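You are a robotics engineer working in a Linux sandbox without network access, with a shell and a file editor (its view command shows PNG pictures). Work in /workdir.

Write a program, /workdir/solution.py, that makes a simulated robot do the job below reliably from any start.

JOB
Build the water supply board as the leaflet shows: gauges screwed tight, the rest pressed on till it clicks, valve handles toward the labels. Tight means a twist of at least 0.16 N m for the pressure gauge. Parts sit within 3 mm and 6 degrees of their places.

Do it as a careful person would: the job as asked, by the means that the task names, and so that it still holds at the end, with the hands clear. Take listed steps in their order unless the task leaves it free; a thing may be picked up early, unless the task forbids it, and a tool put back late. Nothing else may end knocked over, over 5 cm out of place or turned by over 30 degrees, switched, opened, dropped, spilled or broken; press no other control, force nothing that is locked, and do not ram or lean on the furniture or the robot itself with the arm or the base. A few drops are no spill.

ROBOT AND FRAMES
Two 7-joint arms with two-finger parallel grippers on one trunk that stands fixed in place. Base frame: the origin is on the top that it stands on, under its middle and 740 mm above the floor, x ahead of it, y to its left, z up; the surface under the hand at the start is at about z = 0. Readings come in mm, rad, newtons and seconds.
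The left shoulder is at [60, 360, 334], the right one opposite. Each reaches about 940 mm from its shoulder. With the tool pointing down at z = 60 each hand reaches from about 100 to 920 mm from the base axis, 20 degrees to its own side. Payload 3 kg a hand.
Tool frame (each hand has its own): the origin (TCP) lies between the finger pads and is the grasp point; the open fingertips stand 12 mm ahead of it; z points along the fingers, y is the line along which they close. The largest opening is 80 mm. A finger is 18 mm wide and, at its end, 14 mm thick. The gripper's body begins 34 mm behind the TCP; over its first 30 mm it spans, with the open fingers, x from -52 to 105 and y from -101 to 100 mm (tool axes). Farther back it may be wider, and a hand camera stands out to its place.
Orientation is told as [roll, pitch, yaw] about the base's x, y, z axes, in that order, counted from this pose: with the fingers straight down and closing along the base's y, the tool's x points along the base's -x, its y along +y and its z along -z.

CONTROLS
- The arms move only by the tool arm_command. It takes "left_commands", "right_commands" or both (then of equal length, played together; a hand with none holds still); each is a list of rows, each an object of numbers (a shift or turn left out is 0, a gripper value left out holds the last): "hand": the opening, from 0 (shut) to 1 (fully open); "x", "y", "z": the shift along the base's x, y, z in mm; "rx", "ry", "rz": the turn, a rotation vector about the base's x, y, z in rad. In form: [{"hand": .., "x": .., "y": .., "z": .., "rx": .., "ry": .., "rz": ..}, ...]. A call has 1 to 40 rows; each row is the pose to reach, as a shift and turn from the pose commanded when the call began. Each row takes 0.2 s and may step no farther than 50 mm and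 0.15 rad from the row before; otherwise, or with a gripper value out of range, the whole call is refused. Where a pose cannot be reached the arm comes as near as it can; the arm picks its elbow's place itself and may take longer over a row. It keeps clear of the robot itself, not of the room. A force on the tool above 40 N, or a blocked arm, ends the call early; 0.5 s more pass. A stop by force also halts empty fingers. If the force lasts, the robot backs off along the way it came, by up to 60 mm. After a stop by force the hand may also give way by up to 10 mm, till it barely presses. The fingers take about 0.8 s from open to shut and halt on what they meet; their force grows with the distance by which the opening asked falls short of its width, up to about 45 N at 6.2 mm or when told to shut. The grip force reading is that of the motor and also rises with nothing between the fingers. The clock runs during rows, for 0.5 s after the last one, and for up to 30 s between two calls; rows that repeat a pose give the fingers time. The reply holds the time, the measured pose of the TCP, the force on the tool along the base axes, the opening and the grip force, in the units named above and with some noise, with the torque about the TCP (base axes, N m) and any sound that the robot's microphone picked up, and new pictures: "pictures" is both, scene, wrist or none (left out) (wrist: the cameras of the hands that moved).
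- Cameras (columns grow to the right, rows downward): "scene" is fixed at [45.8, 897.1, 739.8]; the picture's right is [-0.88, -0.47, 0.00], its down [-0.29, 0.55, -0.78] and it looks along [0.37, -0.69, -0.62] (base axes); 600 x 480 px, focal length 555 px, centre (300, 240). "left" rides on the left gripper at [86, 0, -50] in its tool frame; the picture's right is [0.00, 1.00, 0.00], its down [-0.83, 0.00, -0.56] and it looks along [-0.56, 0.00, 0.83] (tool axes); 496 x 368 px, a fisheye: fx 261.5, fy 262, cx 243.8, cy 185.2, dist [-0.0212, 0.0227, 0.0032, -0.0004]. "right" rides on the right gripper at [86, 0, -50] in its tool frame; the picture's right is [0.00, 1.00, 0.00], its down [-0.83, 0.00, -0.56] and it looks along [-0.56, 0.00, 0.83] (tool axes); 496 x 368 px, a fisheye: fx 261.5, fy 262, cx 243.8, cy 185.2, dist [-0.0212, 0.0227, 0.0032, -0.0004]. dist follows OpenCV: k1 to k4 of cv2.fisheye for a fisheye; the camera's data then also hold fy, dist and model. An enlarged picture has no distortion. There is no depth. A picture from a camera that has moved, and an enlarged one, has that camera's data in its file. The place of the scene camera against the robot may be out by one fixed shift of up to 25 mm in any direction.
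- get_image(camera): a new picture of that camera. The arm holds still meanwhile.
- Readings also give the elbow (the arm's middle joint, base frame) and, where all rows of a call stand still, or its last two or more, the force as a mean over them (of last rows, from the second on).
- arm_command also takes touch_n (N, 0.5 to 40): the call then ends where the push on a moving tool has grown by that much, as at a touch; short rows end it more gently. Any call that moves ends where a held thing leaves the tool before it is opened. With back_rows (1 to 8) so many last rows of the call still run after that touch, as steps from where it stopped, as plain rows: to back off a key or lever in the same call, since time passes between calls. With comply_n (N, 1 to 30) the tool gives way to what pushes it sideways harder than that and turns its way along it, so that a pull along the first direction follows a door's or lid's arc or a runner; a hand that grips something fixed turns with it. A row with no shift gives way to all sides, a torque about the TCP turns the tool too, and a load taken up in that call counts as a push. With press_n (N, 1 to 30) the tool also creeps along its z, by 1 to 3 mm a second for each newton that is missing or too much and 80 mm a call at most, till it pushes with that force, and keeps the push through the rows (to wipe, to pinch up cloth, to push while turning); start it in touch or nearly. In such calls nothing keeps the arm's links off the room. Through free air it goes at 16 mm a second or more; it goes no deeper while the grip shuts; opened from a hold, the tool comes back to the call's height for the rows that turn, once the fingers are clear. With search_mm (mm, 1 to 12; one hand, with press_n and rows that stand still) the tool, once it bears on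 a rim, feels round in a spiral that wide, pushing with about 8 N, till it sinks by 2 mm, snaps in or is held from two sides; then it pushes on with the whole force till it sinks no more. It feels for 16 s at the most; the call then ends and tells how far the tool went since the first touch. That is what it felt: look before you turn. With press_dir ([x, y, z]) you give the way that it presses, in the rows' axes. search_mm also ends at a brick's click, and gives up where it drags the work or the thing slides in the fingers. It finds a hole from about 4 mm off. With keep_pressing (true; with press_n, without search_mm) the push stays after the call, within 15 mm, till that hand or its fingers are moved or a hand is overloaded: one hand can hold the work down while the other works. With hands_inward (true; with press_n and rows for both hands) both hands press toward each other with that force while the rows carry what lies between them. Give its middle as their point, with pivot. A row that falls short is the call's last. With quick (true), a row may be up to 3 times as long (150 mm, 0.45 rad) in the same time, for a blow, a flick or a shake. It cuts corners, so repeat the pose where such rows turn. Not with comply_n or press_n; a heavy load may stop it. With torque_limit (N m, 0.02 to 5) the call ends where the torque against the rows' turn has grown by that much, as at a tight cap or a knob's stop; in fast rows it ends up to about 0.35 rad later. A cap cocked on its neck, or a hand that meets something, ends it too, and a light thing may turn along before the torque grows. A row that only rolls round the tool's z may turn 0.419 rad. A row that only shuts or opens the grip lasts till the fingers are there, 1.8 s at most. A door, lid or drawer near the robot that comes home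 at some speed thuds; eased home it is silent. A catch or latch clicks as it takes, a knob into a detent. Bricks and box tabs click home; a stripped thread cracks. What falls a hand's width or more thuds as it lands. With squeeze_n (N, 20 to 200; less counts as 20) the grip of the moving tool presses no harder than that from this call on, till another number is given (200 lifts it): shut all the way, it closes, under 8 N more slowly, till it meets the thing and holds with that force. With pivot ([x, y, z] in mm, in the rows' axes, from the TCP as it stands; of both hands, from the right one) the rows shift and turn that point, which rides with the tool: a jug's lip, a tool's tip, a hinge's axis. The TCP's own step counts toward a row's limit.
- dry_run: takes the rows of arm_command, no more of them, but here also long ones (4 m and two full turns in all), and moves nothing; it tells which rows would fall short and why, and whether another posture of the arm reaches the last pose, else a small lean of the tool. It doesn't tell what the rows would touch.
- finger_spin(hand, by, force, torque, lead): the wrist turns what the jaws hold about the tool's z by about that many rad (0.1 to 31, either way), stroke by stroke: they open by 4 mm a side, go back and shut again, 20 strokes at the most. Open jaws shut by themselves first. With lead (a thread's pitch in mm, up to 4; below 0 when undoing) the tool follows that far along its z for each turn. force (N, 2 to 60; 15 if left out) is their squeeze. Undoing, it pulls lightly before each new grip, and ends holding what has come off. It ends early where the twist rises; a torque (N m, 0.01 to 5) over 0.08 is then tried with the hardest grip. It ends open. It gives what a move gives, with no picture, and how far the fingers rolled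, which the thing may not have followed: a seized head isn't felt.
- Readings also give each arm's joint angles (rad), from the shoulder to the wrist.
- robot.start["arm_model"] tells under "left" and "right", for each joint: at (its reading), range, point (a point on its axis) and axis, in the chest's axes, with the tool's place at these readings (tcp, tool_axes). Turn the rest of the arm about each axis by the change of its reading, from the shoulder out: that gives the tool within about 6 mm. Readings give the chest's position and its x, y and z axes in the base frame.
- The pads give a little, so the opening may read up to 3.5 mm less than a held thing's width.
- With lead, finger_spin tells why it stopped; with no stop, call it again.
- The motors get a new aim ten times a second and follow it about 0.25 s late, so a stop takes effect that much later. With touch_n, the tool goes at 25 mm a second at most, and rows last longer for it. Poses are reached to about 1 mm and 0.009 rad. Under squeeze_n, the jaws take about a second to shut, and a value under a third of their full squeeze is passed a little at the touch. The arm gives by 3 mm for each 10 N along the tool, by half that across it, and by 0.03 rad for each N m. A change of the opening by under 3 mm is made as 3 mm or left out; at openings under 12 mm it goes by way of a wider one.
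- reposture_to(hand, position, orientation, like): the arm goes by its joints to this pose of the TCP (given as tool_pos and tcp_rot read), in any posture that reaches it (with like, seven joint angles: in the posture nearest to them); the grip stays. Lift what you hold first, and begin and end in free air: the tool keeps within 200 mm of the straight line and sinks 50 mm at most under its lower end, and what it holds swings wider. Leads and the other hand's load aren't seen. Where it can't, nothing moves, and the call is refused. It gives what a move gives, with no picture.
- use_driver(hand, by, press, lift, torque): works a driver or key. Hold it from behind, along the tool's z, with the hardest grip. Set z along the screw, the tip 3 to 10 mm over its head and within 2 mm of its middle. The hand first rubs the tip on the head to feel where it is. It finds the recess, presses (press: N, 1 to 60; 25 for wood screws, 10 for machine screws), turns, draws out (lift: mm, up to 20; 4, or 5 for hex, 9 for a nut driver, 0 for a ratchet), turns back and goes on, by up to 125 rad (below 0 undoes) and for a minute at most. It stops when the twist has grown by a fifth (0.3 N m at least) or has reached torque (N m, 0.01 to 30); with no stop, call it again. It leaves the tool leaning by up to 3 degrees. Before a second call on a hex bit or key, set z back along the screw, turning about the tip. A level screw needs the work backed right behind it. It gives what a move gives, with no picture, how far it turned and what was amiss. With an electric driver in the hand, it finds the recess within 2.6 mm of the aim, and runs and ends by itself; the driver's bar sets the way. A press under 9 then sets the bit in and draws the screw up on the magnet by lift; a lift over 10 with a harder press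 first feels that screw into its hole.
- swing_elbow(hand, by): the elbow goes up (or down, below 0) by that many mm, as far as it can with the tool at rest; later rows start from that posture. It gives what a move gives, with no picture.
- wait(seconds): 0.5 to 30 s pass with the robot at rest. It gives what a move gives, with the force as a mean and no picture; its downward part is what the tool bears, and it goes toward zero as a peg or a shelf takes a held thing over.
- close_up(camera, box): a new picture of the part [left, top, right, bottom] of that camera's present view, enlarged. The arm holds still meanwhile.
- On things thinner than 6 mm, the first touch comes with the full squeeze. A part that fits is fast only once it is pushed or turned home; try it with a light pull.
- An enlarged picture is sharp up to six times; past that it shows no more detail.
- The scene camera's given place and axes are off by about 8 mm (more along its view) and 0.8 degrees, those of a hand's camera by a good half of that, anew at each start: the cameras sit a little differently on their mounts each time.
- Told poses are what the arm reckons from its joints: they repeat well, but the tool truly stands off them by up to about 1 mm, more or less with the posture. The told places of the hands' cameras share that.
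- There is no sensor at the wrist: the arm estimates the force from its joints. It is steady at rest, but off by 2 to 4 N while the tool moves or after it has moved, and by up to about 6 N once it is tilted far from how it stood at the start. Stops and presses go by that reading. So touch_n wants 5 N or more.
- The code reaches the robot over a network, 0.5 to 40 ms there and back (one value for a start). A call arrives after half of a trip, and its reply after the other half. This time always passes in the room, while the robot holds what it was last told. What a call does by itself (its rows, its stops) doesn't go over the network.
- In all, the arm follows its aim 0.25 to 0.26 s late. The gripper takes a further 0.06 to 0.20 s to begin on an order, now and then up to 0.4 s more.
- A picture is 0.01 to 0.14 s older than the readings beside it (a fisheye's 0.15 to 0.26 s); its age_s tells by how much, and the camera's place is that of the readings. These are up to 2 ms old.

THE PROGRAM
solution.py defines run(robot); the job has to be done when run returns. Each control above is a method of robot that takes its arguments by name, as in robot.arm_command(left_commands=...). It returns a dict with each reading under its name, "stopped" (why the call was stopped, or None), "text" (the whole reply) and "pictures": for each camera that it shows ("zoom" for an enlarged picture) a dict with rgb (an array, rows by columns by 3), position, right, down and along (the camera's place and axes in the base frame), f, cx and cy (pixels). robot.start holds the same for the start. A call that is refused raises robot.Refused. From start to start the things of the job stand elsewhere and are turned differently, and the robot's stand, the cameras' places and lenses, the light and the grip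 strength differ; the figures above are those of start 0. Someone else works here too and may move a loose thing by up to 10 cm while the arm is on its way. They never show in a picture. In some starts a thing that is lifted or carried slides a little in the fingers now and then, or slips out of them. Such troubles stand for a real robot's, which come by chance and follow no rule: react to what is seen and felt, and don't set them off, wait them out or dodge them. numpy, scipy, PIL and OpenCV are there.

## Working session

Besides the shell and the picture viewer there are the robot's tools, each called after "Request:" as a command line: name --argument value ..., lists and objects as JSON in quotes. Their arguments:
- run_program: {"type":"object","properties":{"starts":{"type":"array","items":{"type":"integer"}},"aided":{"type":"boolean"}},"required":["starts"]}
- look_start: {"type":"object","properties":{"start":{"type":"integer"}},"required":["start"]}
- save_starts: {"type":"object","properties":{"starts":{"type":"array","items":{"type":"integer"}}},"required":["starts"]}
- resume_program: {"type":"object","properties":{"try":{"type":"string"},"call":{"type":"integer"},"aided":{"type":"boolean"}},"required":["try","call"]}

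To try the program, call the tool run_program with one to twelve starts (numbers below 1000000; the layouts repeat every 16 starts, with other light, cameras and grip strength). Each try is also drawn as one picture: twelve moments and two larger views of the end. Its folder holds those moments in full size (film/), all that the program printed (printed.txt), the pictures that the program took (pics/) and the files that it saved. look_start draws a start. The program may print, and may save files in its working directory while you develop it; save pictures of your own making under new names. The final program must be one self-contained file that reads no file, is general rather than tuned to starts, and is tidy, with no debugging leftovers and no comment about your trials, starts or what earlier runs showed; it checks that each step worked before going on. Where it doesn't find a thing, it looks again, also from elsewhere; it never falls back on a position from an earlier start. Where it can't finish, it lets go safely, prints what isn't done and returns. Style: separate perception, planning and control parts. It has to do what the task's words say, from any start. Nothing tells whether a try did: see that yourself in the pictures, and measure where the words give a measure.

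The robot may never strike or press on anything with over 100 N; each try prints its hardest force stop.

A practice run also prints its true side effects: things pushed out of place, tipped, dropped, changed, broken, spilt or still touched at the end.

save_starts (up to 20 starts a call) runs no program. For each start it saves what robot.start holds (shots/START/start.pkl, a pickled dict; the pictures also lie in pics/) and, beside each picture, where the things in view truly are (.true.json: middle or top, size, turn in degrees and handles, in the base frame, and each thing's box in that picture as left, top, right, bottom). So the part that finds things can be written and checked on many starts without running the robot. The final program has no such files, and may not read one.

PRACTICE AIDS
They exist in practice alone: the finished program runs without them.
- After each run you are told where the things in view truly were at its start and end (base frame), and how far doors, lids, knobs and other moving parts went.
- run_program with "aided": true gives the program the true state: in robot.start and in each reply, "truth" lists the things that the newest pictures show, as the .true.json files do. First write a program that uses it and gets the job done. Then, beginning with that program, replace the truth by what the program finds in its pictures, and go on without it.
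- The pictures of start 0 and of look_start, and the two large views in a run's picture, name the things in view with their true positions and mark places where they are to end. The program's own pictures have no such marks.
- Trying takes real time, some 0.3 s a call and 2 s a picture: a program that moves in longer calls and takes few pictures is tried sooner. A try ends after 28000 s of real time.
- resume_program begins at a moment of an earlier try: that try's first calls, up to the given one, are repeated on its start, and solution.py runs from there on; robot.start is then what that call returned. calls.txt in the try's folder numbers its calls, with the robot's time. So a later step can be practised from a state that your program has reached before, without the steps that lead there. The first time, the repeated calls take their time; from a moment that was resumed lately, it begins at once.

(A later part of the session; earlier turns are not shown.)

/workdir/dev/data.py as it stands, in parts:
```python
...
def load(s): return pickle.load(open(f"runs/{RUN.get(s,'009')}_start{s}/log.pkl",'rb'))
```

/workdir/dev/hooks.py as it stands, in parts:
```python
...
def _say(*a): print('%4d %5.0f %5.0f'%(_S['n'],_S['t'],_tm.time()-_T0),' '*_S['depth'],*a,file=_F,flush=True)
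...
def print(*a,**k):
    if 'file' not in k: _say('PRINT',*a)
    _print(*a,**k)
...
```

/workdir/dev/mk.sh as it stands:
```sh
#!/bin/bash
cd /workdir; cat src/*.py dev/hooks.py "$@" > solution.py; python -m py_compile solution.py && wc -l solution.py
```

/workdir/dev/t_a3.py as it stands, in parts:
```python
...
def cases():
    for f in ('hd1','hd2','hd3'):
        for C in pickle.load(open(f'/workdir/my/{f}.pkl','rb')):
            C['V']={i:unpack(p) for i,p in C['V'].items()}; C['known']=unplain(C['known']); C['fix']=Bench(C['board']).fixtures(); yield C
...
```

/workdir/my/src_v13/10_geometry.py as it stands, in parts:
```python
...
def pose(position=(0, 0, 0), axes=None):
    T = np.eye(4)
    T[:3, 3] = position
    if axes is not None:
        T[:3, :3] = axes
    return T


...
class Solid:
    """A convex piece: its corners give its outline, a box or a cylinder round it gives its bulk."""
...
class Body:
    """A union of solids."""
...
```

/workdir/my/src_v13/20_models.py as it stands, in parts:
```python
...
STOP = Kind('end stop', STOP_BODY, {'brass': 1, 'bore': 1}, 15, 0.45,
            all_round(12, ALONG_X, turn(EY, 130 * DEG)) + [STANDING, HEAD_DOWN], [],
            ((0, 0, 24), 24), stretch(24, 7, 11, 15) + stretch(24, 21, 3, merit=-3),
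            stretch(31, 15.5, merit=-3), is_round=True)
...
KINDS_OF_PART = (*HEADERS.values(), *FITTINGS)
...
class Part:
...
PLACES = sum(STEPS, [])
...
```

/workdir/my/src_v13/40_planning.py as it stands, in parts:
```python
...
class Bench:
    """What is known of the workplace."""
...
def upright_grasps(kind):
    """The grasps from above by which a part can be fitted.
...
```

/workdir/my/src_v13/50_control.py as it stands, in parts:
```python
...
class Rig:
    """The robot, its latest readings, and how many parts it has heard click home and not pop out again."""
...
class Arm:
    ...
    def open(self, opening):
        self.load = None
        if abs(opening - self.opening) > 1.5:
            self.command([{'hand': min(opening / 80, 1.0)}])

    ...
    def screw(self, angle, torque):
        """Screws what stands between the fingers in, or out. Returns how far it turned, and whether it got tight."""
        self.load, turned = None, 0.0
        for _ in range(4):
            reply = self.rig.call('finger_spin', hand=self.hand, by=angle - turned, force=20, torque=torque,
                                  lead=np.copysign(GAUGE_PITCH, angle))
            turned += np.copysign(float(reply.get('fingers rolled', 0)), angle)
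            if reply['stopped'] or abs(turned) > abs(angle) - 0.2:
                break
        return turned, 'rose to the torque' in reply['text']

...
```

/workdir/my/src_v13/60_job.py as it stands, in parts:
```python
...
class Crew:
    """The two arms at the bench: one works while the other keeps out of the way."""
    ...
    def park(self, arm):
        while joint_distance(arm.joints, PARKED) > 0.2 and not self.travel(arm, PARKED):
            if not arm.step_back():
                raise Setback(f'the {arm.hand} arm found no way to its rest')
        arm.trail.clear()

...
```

Request:
run_program --starts '[114]' --aided true

```text
start 114: the program ran to its end; ended at 1765 s after 1111 calls; force stops 1, the hardest at 40 N; side effects: none; picture: runs/042_start114/film.png
truly, at the start (base frame, mm): cold water header middle [264.0, -597.0, 32.0], turned 163.0 degrees; hot water header middle [229.0, -475.0, 32.0], turned 8.0 degrees; pressure gauge middle [511.0, 264.0, 22.0], turned 170.0 degrees; pressure gauge middle [415.0, 180.0, 31.0], turned 151.0 degrees; cold ball valve middle [239.0, 70.0, 24.0], turned 10.0 degrees; cold ball valve middle [250.0, 311.0, 16.0], turned -136.0 degrees; hot ball valve middle [322.0, 64.0, 25.0], turned 31.0 degrees; brass end stop middle [453.0, 4.0, 12.0], turned 70.0 degrees; brass end stop middle [431.0, 337.0, 12.0], turned 180.0 degrees; brass end stop middle [455.0, 66.0, 12.0], turned 66.0 degrees; leaflet middle [589.0, -155.0, 193.0], turned -90.0 degrees; fitting pegboard middle [315.0, 190.0, 10.0], turned -90.0 degrees; panel schedule middle [941.0, 65.0, 233.0], turned 90.0 degrees
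truly, at the end (base frame, mm): cold water header middle [224.0, -155.0, 62.0], turned -90.0 degrees; hot water header middle [336.0, -155.0, 62.0], turned -90.0 degrees; pressure gauge middle [336.0, -37.0, 89.0], turned 141.0 degrees; pressure gauge middle [224.0, -37.0, 89.0], turned 76.0 degrees; cold ball valve middle [216.0, -227.0, 111.0], turned -91.0 degrees; cold ball valve middle [216.0, -107.0, 111.0], turned -90.0 degrees; cold ball valve middle [216.0, -287.0, 111.0], turned -91.0 degrees; hot ball valve middle [328.0, -107.0, 111.0], turned -90.0 degrees; hot ball valve middle [328.0, -227.0, 111.0], turned -89.0 degrees; brass end stop middle [224.0, -167.0, 88.0], turned 104.0 degrees; brass end stop middle [336.0, -167.0, 88.0], turned -174.0 degrees; brass end stop middle [336.0, -287.0, 88.0], turned 135.0 degrees
The water supply board is built.
```

```bash
cd /workdir; awk '$2>880 && $2<1130' runs/041_start114/calls.txt | awk '{printf "%s %s %s; ", $1,$2,$4}'; echo; ls runs/041_start114/pics | sed -n '240,300p' | tr '\n' ' '; ls runs/041_start114/film; cat runs/041_start114/pics/$(ls runs/041_start114/pics | grep json | sed -n 100p)
```

```text
560 880.2 reposture_to; 561 882.1 reposture_to; 562 883.5 arm_command; 563 886.0 reposture_to; 564 887.5 reposture_to; 565 889.6 reposture_to; 566 889.6 close_up; 567 891.1 reposture_to; 568 892.6 reposture_to; 569 894.1 reposture_to; 570 895.7 reposture_to; 571 897.3 reposture_to; 572 898.8 reposture_to; 573 898.8 close_up; 574 905.6 reposture_to; 575 908.0 reposture_to; 576 909.7 reposture_to; 577 911.4 reposture_to; 578 913.7 reposture_to; 579 914.6 arm_command; 580 916.8 reposture_to; 581 918.7 reposture_to; 582 918.7 dry_run; 583 920.4 arm_command; 584 920.4 close_up; 585 921.3 arm_command; 586 925.0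 arm_command; 587 926.2 arm_command; 588 928.5 arm_command; 589 928.5 close_up; 590 934.1 reposture_to; 591 935.7 reposture_to; 592 935.7 dry_run; 593 937.5 arm_command; 594 942.0 arm_command; 595 943.0 arm_command; 596 945.3 arm_command; 597 947.9 reposture_to; 598 950.8 reposture_to; 599 953.6 reposture_to; 600 956.2 reposture_to; 601 957.5 reposture_to; 602 957.5 close_up; 603 958.8 reposture_to; 604 961.3 reposture_to; 605 963.0 reposture_to; 606 964.8 reposture_to; 607 964.8 close_up; 608 968.9 arm_command; 609 970.7 reposture_to; 610 972.3 reposture_to; 611 973.8 reposture_to; 612 975.4 reposture_to; 613 977.0 reposture_to; 614 977.0 dry_run; 615 978.7 arm_command; 616 978.7 close_up; 617 979.7 arm_command; 618 983.4 arm_command; 619 984.7 arm_command; 620 987.2 arm_command; 621 987.2 close_up; 622 990.5 reposture_to; 623 992.2 reposture_to; 624 994.0 reposture_to; 625 995.7 reposture_to; 626 997.5 reposture_to; 627 998.9 reposture_to; 628 1000.5 reposture_to; 629 1002.0 reposture_to; 630 1002.0 dry_run; 631 1004.0 reposture_to; 632 1006.6 reposture_to; 633 1008.4 reposture_to; 634 1010.4 reposture_to; 635 1010.4 dry_run; 636 1011.3 arm_command; 637 1011.3 close_up; 638 1011.3 close_up; 639 1012.5 arm_command; 640 1016.2 arm_command; 641 1017.4 arm_command; 642 1018.3 arm_command; 643 1019.6 arm_command; 644 1020.9 dry_run; 645 1022.6 arm_command; 646 1023.5 arm_command; 647 1024.4 arm_command; 648 1025.3 arm_command; 649 1026.6 dry_run; 650 1028.3 arm_command; 651 1029.2 arm_command; 652 1032.1 reposture_to; 653 1032.3 dry_run; 654 1033.8 reposture_to; 655 1034.9 reposture_to; 656 1035.1 dry_run; 657 1036.2 reposture_to; 658 1037.2 reposture_to; 659 1039.1 reposture_to; 660 1041.1 reposture_to; 661 1043.0 reposture_to; 662 1043.1 close_up; 663 1045.6 reposture_to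; 664 1047.3 reposture_to; 665 1049.1 reposture_to; 666 1049.1 dry_run; 667 1051.6 arm_command; 668 1056.2 arm_command; 669 1057.5 arm_command; 670 1060.7 arm_command; 671 1062.1 arm_command; 672 1063.4 reposture_to; 673 1063.4 close_up; 674 1065.2 reposture_to; 675 1066.8 reposture_to; 676 1068.5 reposture_to; 677 1068.5 close_up; 678 1070.5 arm_command; 679 1072.1 reposture_to; 680 1072.1 dry_run; 681 1074.6 arm_command; 682 1074.6 close_up; 683 1075.5 arm_command; 684 1079.3 arm_command; 685 1080.4 arm_command; 686 1083.5 arm_command; 687 1085.3 reposture_to; 688 1086.8 reposture_to; 689 1088.2 reposture_to; 690 1088.2 dry_run; 691 1089.1 arm_command; 692 1089.1 close_up; 693 1090.1 arm_command; 694 1091.0 arm_command; 695 1092.9 arm_command; 696 1095.9 arm_command; 697 1098.4 arm_command; 698 1099.7 arm_command; 699 1101.0 arm_command; 700 1102.0 arm_command; 701 1102.0 close_up; 702 1103.2 arm_command; 703 1106.1 reposture_to; 704 1108.0 reposture_to; 705 1109.8 reposture_to; 706 1111.3 arm_command; 707 1113.8 reposture_to; 708 1116.4 reposture_to; 709 1118.8 reposture_to; 710 1118.8 close_up; 711 1120.5 reposture_to; 712 1122.2 reposture_to; 713 1123.9 reposture_to; 714 1123.9 close_up; 715 1125.6 arm_command; 716 1127.1 reposture_to; 717 1128.6 reposture_to; 718 1128.6 dry_run; 
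1395_zoom.png 1396_zoom.json 1396_zoom.png 1398_zoom.json 1398_zoom.png 139_zoom.json 139_zoom.png 1401_zoom.json 1401_zoom.png 1402_zoom.json 1402_zoom.png 1404_zoom.json 1404_zoom.png 1405_zoom.json 1405_zoom.png 1406_zoom.json 1406_zoom.png 1407_zoom.json 1407_zoom.png 140_zoom.json 140_zoom.png 1413_zoom.json 1413_zoom.png 1414_zoom.json 1414_zoom.png 1415_zoom.json 1415_zoom.png 1417_zoom.json 1417_zoom.png 1425_zoom.json 1425_zoom.png 1426_zoom.json 1426_zoom.png 1433_zoom.json 1433_zoom.png 1435_zoom.json 1435_zoom.png 1437_zoom.json 1437_zoom.png 1438_zoom.json 1438_zoom.png 1439_zoom.json 1439_zoom.png 1444_zoom.json 1444_zoom.png 1445_zoom.json 1445_zoom.png 1449_zoom.json 1449_zoom.png 144_zoom.json 144_zoom.png 1453_zoom.json 1453_zoom.png 1458_zoom.json 1458_zoom.png 145_zoom.json 145_zoom.png 1460_zoom.json 1460_zoom.png 1461_zoom.json 1461_zoom.png 00_0s.png
01_67s.png
02_118s.png
03_255s.png
04_495s.png
05_809s.png
06_999s.png
07_1445s.png
08_1974s.png
09_2557s.png
10_2836s.png
11_3181s.png
{"position": [418.9, -87.5, 225.5], "right": [0.2255, -0.9743, 0.0006], "down": [-0.8072, -0.1865, 0.5602], "along": [-0.5457, -0.1268, -0.8284], "f": 507.2, "cx": 255.1, "cy": 197.6, "age_s": 0.258}
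```

```bash
cd /workdir; grep -n "fit \|fetch\|hand_over\|travel failed\|left its line\|refused\|glide\|put_down" runs/042_start114/log.txt | cut -c1-220 | head -90
```

```text
16: 211   279   298    put_down right
21: 221   296   324  fit blue header
22: 221   296   324   fetch blue header
31: 251   350   377   [refused] reposture_to it found no way there; nothing moved [-1.29, 1.56, 1.57, 2.89, -1.22, 1.55, -1.54]
33: 253   352   380   glide right = True at [ 224.1 -166.8  140.4] F[ 1.5  1.1 -6.2] w15.9
47: 267   367   397  fit red header
48: 267   367   397   fetch red header
59: 291   407   434     put_down right
93: 350   506   537  fit end stop on stub 2 of the blue header
94: 350   506   537   fetch end stop on stub 2 of the blue header
103: 373   541   562    hand_over right
121: 419   608   645  fit gauge on the blue header
122: 419   608   645   fetch gauge on the blue header
153: 472   773   784  fit end stop on stub 2 of the red header
154: 472   773   784   fetch end stop on stub 2 of the red header
163: 493   809   814    hand_over right
170: 511   832   845     travel failed right [-0.6  1.   1.5  2.5 -2.5  0.7  1.6] [ 0.5 -0.3 -1.3  1.9  0.   1.4  0. ]
188: 535   869   896  fit end stop on stub 4 of the red header
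189: 535   869   896   fetch end stop on stub 4 of the red header
201: 556   901   927     put_down left
215: 590   960   986    hand_over right
235: 640  1035  1100  fit gauge on the red header
236: 640  1035  1100   fetch gauge on the red header
267: 688  1191  1245  fit blue valve on stub 1 of the blue header
268: 688  1191  1245   fetch blue valve on stub 1 of the blue header
277: 705  1217  1272    hand_over right
307: 759  1284  1350  fit blue valve on stub 3 of the blue header
308: 759  1284  1350   fetch blue valve on stub 3 of the blue header
317: 786  1328  1385    hand_over right
340: 836  1396  1459  fit blue valve on stub 4 of the blue header
341: 836  1396  1459   fetch blue valve on stub 4 of the blue header
352: 857  1432  1490     put_down right
365: 885  1475  1537    hand_over right
402: 947  1553  1637  fit red valve on stub 1 of the red header
403: 947  1553  1637   fetch red valve on stub 1 of the red header
412: 967  1586  1665    hand_over right
435:1016  1650  1732  fit red valve on stub 3 of the red header
436:1016  1650  1732   fetch red valve on stub 3 of the red header
445:1041  1689  1761    hand_over right
```

```bash
cd /workdir; awk '$2>1130 && $2<1760' runs/041_start114/calls.txt | sed 's/reposture_to/R/;s/arm_command/A/;s/close_up/CU/;s/dry_run/dry/;s/finger_spin/SPIN/' | awk '{printf "%s %.0f %s; ", $1,$2,$4}'; echo; sed -n 160,175p runs/042_start114/log.txt | cut -c1-220
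```

```text
719 1130 A; 720 1130 CU; 721 1131 A; 722 1135 A; 723 1137 A; 724 1139 A; 725 1141 R; 726 1143 R; 727 1143 dry; 728 1144 A; 729 1144 CU; 730 1144 A; 731 1146 A; 732 1147 A; 733 1148 A; 734 1149 A; 735 1150 A; 736 1153 A; 737 1154 A; 738 1156 A; 739 1157 A; 740 1157 CU; 741 1158 A; 742 1161 A; 743 1162 A; 744 1165 A; 745 1232 SPIN; 746 1258 SPIN; 747 1259 A; 748 1260 A; 749 1260 CU; 750 1262 A; 751 1263 A; 752 1265 R; 753 1265 CU; 754 1267 R; 755 1268 R; 756 1270 R; 757 1272 R; 758 1272 CU; 759 1276 A; 760 1276 R; 761 1276 dry; 762 1278 A; 763 1278 CU; 764 1279 A; 765 1283 A; 766 1284 A; 767 1286 R; 768 1288 R; 769 1289 R; 770 1291 R; 771 1292 R; 772 1294 A; 773 1296 R; 774 1298 R; 775 1298 CU; 776 1298 CU; 777 1299 R; 778 1301 R; 779 1302 R; 780 1302 CU; 781 1304 R; 782 1306 R; 783 1307 R; 784 1309 R; 785 1310 R; 786 1310 CU; 787 1310 CU; 788 1312 R; 789 1313 R; 790 1315 R; 791 1316 R; 792 1316 CU; 793 1318 R; 794 1320 R; 795 1322 R; 796 1323 R; 797 1323 CU; 798 1324 R; 799 1326 R; 800 1328 R; 801 1329 R; 802 1331 R; 803 1331 CU; 804 1332 R; 805 1334 R; 806 1334 CU; 807 1336 R; 808 1338 R; 809 1340 R; 810 1341 R; 811 1341 CU; 812 1343 R; 813 1343 CU; 814 1344 R; 815 1345 R; 816 1345 CU; 817 1346 R; 818 1346 CU; 819 1373 R; 820 1375 R; 821 1375 CU; 822 1375 CU; 823 1375 CU; 824 1377 R; 825 1378 R; 826 1381 R; 827 1383 R; 828 1383 CU; 829 1383 CU; 830 1384 R; 831 1386 R; 832 1386 CU; 833 1386 CU; 834 1386 CU; 835 1388 R; 836 1389 R; 837 1391 R; 838 1391 CU; 839 1393 R; 840 1394 R; 841 1396 R; 842 1396 CU; 843 1397 R; 844 1397 CU; 845 1399 R; 846 1400 R; 847 1402 R; 848 1402 CU; 849 1402 CU; 850 1404 R; 851 1405 R; 852 1406 R; 853 1406 CU; 854 1406 CU; 855 1408 R; 856 1409 R; 857 1409 CU; 858 1409 CU; 859 1411 R; 860 1412 R; 861 1412 CU; 862 1414 R; 863 1415 R;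 864 1417 R; 865 1417 CU; 866 1417 CU; 867 1419 R; 868 1419 CU; 869 1419 CU; 870 1420 R; 871 1422 R; 872 1423 R; 873 1423 CU; 874 1425 R; 875 1426 R; 876 1428 R; 877 1428 CU; 878 1430 R; 879 1431 R; 880 1431 CU; 881 1433 R; 882 1435 R; 883 1436 R; 884 1438 R; 885 1438 CU; 886 1440 R; 887 1442 R; 888 1444 A; 889 1445 R; 890 1448 R; 891 1448 CU; 892 1448 CU; 893 1450 R; 894 1452 R; 895 1454 R; 896 1455 R; 897 1457 R; 898 1459 R; 899 1459 CU; 900 1460 R; 901 1462 R; 902 1462 CU; 903 1462 CU; 904 1463 R; 905 1465 R; 906 1467 R; 907 1468 R; 908 1470 R; 909 1470 CU; 910 1472 R; 911 1473 R; 912 1473 CU; 913 1473 CU; 914 1475 R; 915 1476 R; 916 1478 R; 917 1479 R; 918 1479 CU; 919 1479 CU; 920 1481 R; 921 1481 CU; 922 1481 CU; 923 1483 R; 924 1484 R; 925 1486 R; 926 1488 R; 927 1489 R; 928 1491 R; 929 1493 R; 930 1493 CU; 931 1494 R; 932 1494 CU; 933 1494 CU; 934 1496 R; 935 1496 CU; 936 1496 CU; 937 1498 R; 938 1500 R; 939 1501 R; 940 1503 R; 941 1505 R; 942 1505 CU; 943 1506 R; 944 1506 CU; 945 1506 CU; 946 1508 R; 947 1511 R; 948 1512 R; 949 1514 R; 950 1514 CU; 951 1516 R; 952 1517 R; 953 1517 CU; 954 1517 CU; 955 1517 CU; 956 1519 R; 957 1521 R; 958 1522 R; 959 1524 R; 960 1524 CU; 961 1524 CU; 962 1525 R; 963 1527 R; 964 1527 CU; 965 1527 CU; 966 1529 R; 967 1531 R; 968 1532 R; 969 1534 R; 970 1534 CU; 971 1534 CU; 972 1536 R; 973 1536 CU; 974 1536 CU; 975 1538 R; 976 1540 R; 977 1540 CU; 978 1540 CU; 979 1541 R; 980 1542 CU; 981 1573 R; 982 1574 R; 983 1576 R; 984 1576 CU; 985 1578 R; 986 1579 R; 987 1581 R; 988 1582 R; 989 1582 CU; 990 1590 A; 991 1591 R; 992 1593 R; 993 1593 dry; 994 1594 A; 995 1594 CU; 996 1595 A; 997 1599 A; 998 1600 A; 999 1603 A; 1000 1605 A; 1001 1608 R; 1002 1609 R; 1003 1611 R; 1004 1611 dry; 1005 1613 R; 1006 1614 R; 1007 1616 R; 1008 1618 R; 1009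 1618 dry; 1010 1619 A; 1011 1619 CU; 1012 1619 CU; 1013 1620 A; 1014 1624 A; 1015 1625 A; 1016 1626 A; 1017 1627 A; 1018 1629 R; 1019 1631 R; 1020 1633 R; 1021 1635 R; 1022 1636 R; 1023 1638 R; 1024 1640 R; 1025 1642 R; 1026 1642 dry; 1027 1643 A; 1028 1643 CU; 1029 1644 A; 1030 1645 A; 1031 1648 A; 1032 1649 A; 1033 1650 A; 1034 1651 A; 1035 1651 CU; 1036 1652 A; 1037 1654 A; 1038 1656 A; 1039 1658 A; 1040 1659 A; 1041 1660 A; 1042 1660 A; 1043 1662 A; 1044 1662 A; 1045 1662 CU; 1046 1664 A; 1047 1668 R; 1048 1670 R; 1049 1671 A; 1050 1673 R; 1051 1674 R; 1052 1676 R; 1053 1676 CU; 1054 1679 R; 1055 1681 R; 1056 1681 CU; 1057 1684 A; 1058 1686 R; 1059 1687 R; 1060 1688 R; 1061 1688 dry; 1062 1690 A; 1063 1690 CU; 1064 1691 A; 1065 1695 A; 1066 1696 A; 1067 1698 A; 1068 1700 R; 1069 1702 R; 1070 1704 R; 1071 1705 R; 1072 1707 R; 1073 1708 R; 1074 1710 R; 1075 1710 dry; 1076 1711 R; 1077 1714 R; 1078 1714 dry; 1079 1715 A; 1080 1715 CU; 1081 1715 CU; 1082 1716 A; 1083 1720 A; 1084 1721 A; 1085 1722 A; 1086 1723 A; 1087 1725 R; 1088 1727 R; 1089 1729 R; 1090 1730 R; 1091 1732 R; 1092 1733 R; 1093 1733 dry; 1094 1734 A; 1095 1734 CU; 1096 1735 A; 1097 1735 CU; 1098 1736 A; 1099 1737 A; 1100 1740 A; 1101 1741 A; 1102 1743 A; 1103 1743 CU; 1104 1744 A; 1105 1745 A; 1106 1747 A; 1107 1749 A; 1108 1750 A; 1109 1751 A; 1110 1752 A; 1111 1752 A; 1112 1754 A; 1113 1754 A; 1114 1754 CU; 1115 1756 A; 1116 1759 R; 
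 491   805   810      feel right [421.2 336.6  19. ]t15 = 0.85 at [421.4 336.1  18.3] F[ 0.2  1.5 -1.5] w36.1
 492   806   811      shut right = None at [421.4 336.2  18.5] F[ 0.5  1.8 -1.1] w23.4
 492   806   811     take right <end stop [431, 336, 12] t90> side w24+12 at[6.8 0.  5.2] m9.3 = None at [421.4 336.2  18.5] F[ 0.5  1.8 -1.1] w23.4
 493   809   814    hand_over right
 500   819   827     [dry_run] every row is in reach: 
 503   822   831     [dry_run] every row is in reach: 
 506   823   834     check_grip right left = ( True) side w24+12 at[ 5.9 -0.2  6.6] m9.3 err[-0.3 -1.  -0.4] tilt 52/52 #29 s0.59 d[-0.7 -1.5 -0.2] r[ 0.  0. -0.]
 508   828   839      feel left [357.  155.1 159.9]t52 = 0.69 at [356.6 154.6 160.2] F[-0.5 -0.4  1.6] w36.4
 509   829   841      shut left = None at [357.4 155.2 159.9] F[0.2 0.7 1.9] w23.7
 509   829   841     take left <end stop [354, 149, 155] t52> UP w24+12 at[ 0.  0. 24.] m10.0 = None at [357.4 155.2 159.9] F[0.2 0.7 1.9] w23.7
 511   832   845     travel failed right [-0.6  1.   1.5  2.5 -2.5  0.7  1.6] [ 0.5 -0.3 -1.3  1.9  0.   1.4  0. ]
 521   848   866   [dry_run] every row is in reach: 
 522   849   867   set_on left end stop on stub 2 of the red header
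 523   849   868     check_grip left = ( True) UP w24+12 at[-0.2  2.2 22.6] m10.0 err[-0.3  1.4  0.8] tilt 0/1 #30 s0.96 d[-0.2  2.2  1.4] r[ 0.  0. -0.]
 523   849   868    sight_seat left end stop on stub 2 of the red header = [ 335.7 -167.4   72.3]t0 off[-0.1 -0.1  0. ] #31 s0.86 d[-0.1 -0.1  0. ] r[-0. -0.  0.]
 525   850   869     check_grip left = ( True) UP w24+12 at[-0.2  2.4 22.5] m10.0 err[-0.4  1.9  0.2] tilt 0/1 #32 s0.97 d[-0.   0.2  0.1] r[-0.  0. -0.]
```

```bash
cd /workdir; export OMP_NUM_THREADS=1; cat > dev/t_a8.py <<'E'
import sys; exec(open('/workdir/dev/cases.py').read())
S=pickle.load(open('/workdir/runs/042_start114/snaps.pkl','rb')); s=S[5]; print(s['place'],s['fitted'].keys())
import base64
open('/workdir/dev/res1.py','w').write('''
import base64
_SN=_pk.loads(base64.b64decode(%r))
def _bench(n):
    b=Bench(n['board']); b.pegboard=Body(Solid(*a) for a in n['peg']); by={x.name:x for x in KINDS_OF_PART}
    b.loose=[Part(by[a],T) for a,T in n['loose'] if a!='end stop']; b.fitted={PLACES[i]:Part(PLACES[i].kind,T) for i,T in n['fitted'].items()}; return b
_call2=Rig.call
def _verbose(self,control,**a):
    r=_call2(self,control,**a)
    if control in('reposture_to','arm_command','dry_run'):
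        _say('   >',control,np.round(a.get('like',[]),2).tolist(),'-> R',np.round(self.readings['right_joint angles'],2).tolist(),np.round(self.readings['right_tool_pos']).tolist(),' | '.join(l for l in r['text'].split('\\n') if not l.startswith(('left_','right_','chest','time')))[:300])
    return r
Rig.call=_verbose
def _run(robot):
    crew=Crew(robot); crew.bench=_bench(_SN); L,R=crew.arms['left'],crew.arms['right']
    L.load,L.grasp=STOP,upright_grasps(STOP)[0]
    for a in (L,R): _say(a.hand,np.round(a.joints,3).tolist(),a.pose[:3].round(2).tolist(),a.opening)
    try: crew.park(R)
    except Setback as e: _say('SETBACK',e)
''' % base64.b64encode(pickle.dumps(s)).decode())
E
python dev/t_a8.py; bash dev/mk.sh dev/res1.py
```

```text
5 dict_keys([0, 1, 2, 3, 4])
2855 solution.py
```

Request:
resume_program --try "041_start114" --call 643 --aided true

```text
start 114: the program ran to its end; ended at 1020 s after 2 calls; force stops 0; side effects: mf cap2 is still touched; picture: runs/043_start114/film.png
truly, at the start (base frame, mm): cold water header middle [264.0, -597.0, 32.0], turned 163.0 degrees; hot water header middle [229.0, -475.0, 32.0], turned 8.0 degrees; pressure gauge middle [511.0, 264.0, 22.0], turned 170.0 degrees; pressure gauge middle [415.0, 180.0, 31.0], turned 151.0 degrees; cold ball valve middle [239.0, 70.0, 24.0], turned 10.0 degrees; cold ball valve middle [250.0, 311.0, 16.0], turned -136.0 degrees; hot ball valve middle [322.0, 64.0, 25.0], turned 31.0 degrees; brass end stop middle [453.0, 4.0, 12.0], turned 70.0 degrees; brass end stop middle [431.0, 337.0, 12.0], turned 180.0 degrees; brass end stop middle [455.0, 66.0, 12.0], turned 66.0 degrees; leaflet middle [589.0, -155.0, 193.0], turned -90.0 degrees; fitting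 pegboard middle [315.0, 190.0, 10.0], turned -90.0 degrees; panel schedule middle [941.0, 65.0, 233.0], turned 90.0 degrees
truly, at the end (base frame, mm): cold water header middle [224.0, -155.0, 62.0], turned -90.0 degrees; hot water header middle [336.0, -155.0, 62.0], turned -90.0 degrees; pressure gauge middle [511.0, 264.0, 22.0], turned 170.0 degrees; pressure gauge middle [224.0, -37.0, 89.0], turned -166.0 degrees; cold ball valve middle [86.0, 75.0, 15.0], turned 147.0 degrees; cold ball valve middle [239.0, 70.0, 24.0], turned 10.0 degrees; cold ball valve middle [250.0, 311.0, 16.0], turned -136.0 degrees; hot ball valve middle [322.0, 64.0, 25.0], turned 31.0 degrees; hot ball valve middle [83.0, 166.0, 15.0], turned 156.0 degrees; brass end stop middle [224.0, -167.0, 88.0], turned 101.0 degrees; brass end stop middle [336.0, -167.0, 88.0], turned -179.0 degrees; brass end stop middle [352.0, 147.0, 157.0], turned -153.0 degrees; fitting pegboard middle [315.0, 190.0, 10.0], turned -90.0 degrees; leaflet middle [589.0, -155.0, 193.0], turned -90.0 degrees
```

```bash
cd /workdir; cat runs/043_start114/log.txt | cut -c1-400; cat runs/043_start114/printed.txt; tail -3 runs/043_start114/calls.txt
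```

```text
   2     0   832  left [-1.436, 0.483, 1.662, 2.756, 0.538, 0.737, -0.688] [[-0.87, 0.33, -0.38, 354.5], [0.5, 0.56, -0.66, 152.4], [-0.0, -0.76, -0.65, 161.9]] 23.7
   2     0   832  right [-0.637, 1.166, 1.449, 2.59, -2.637, 0.77, 1.597] [[-0.26, -0.87, 0.43, 318.4], [-0.46, 0.5, 0.74, 90.2], [-0.85, -0.01, -0.52, 196.2]] 35.6
   2     0   833  travel failed right [-0.6  1.2  1.4  2.6 -2.6  0.8  1.6] [ 0.5 -0.3 -1.3  1.9  0.   1.4  0. ]
   2     0   833  SETBACK the right arm found no way to its rest
643 1019.6 s arm_command
644 1019.6 s get_image
645 1019.6 s get_image
```

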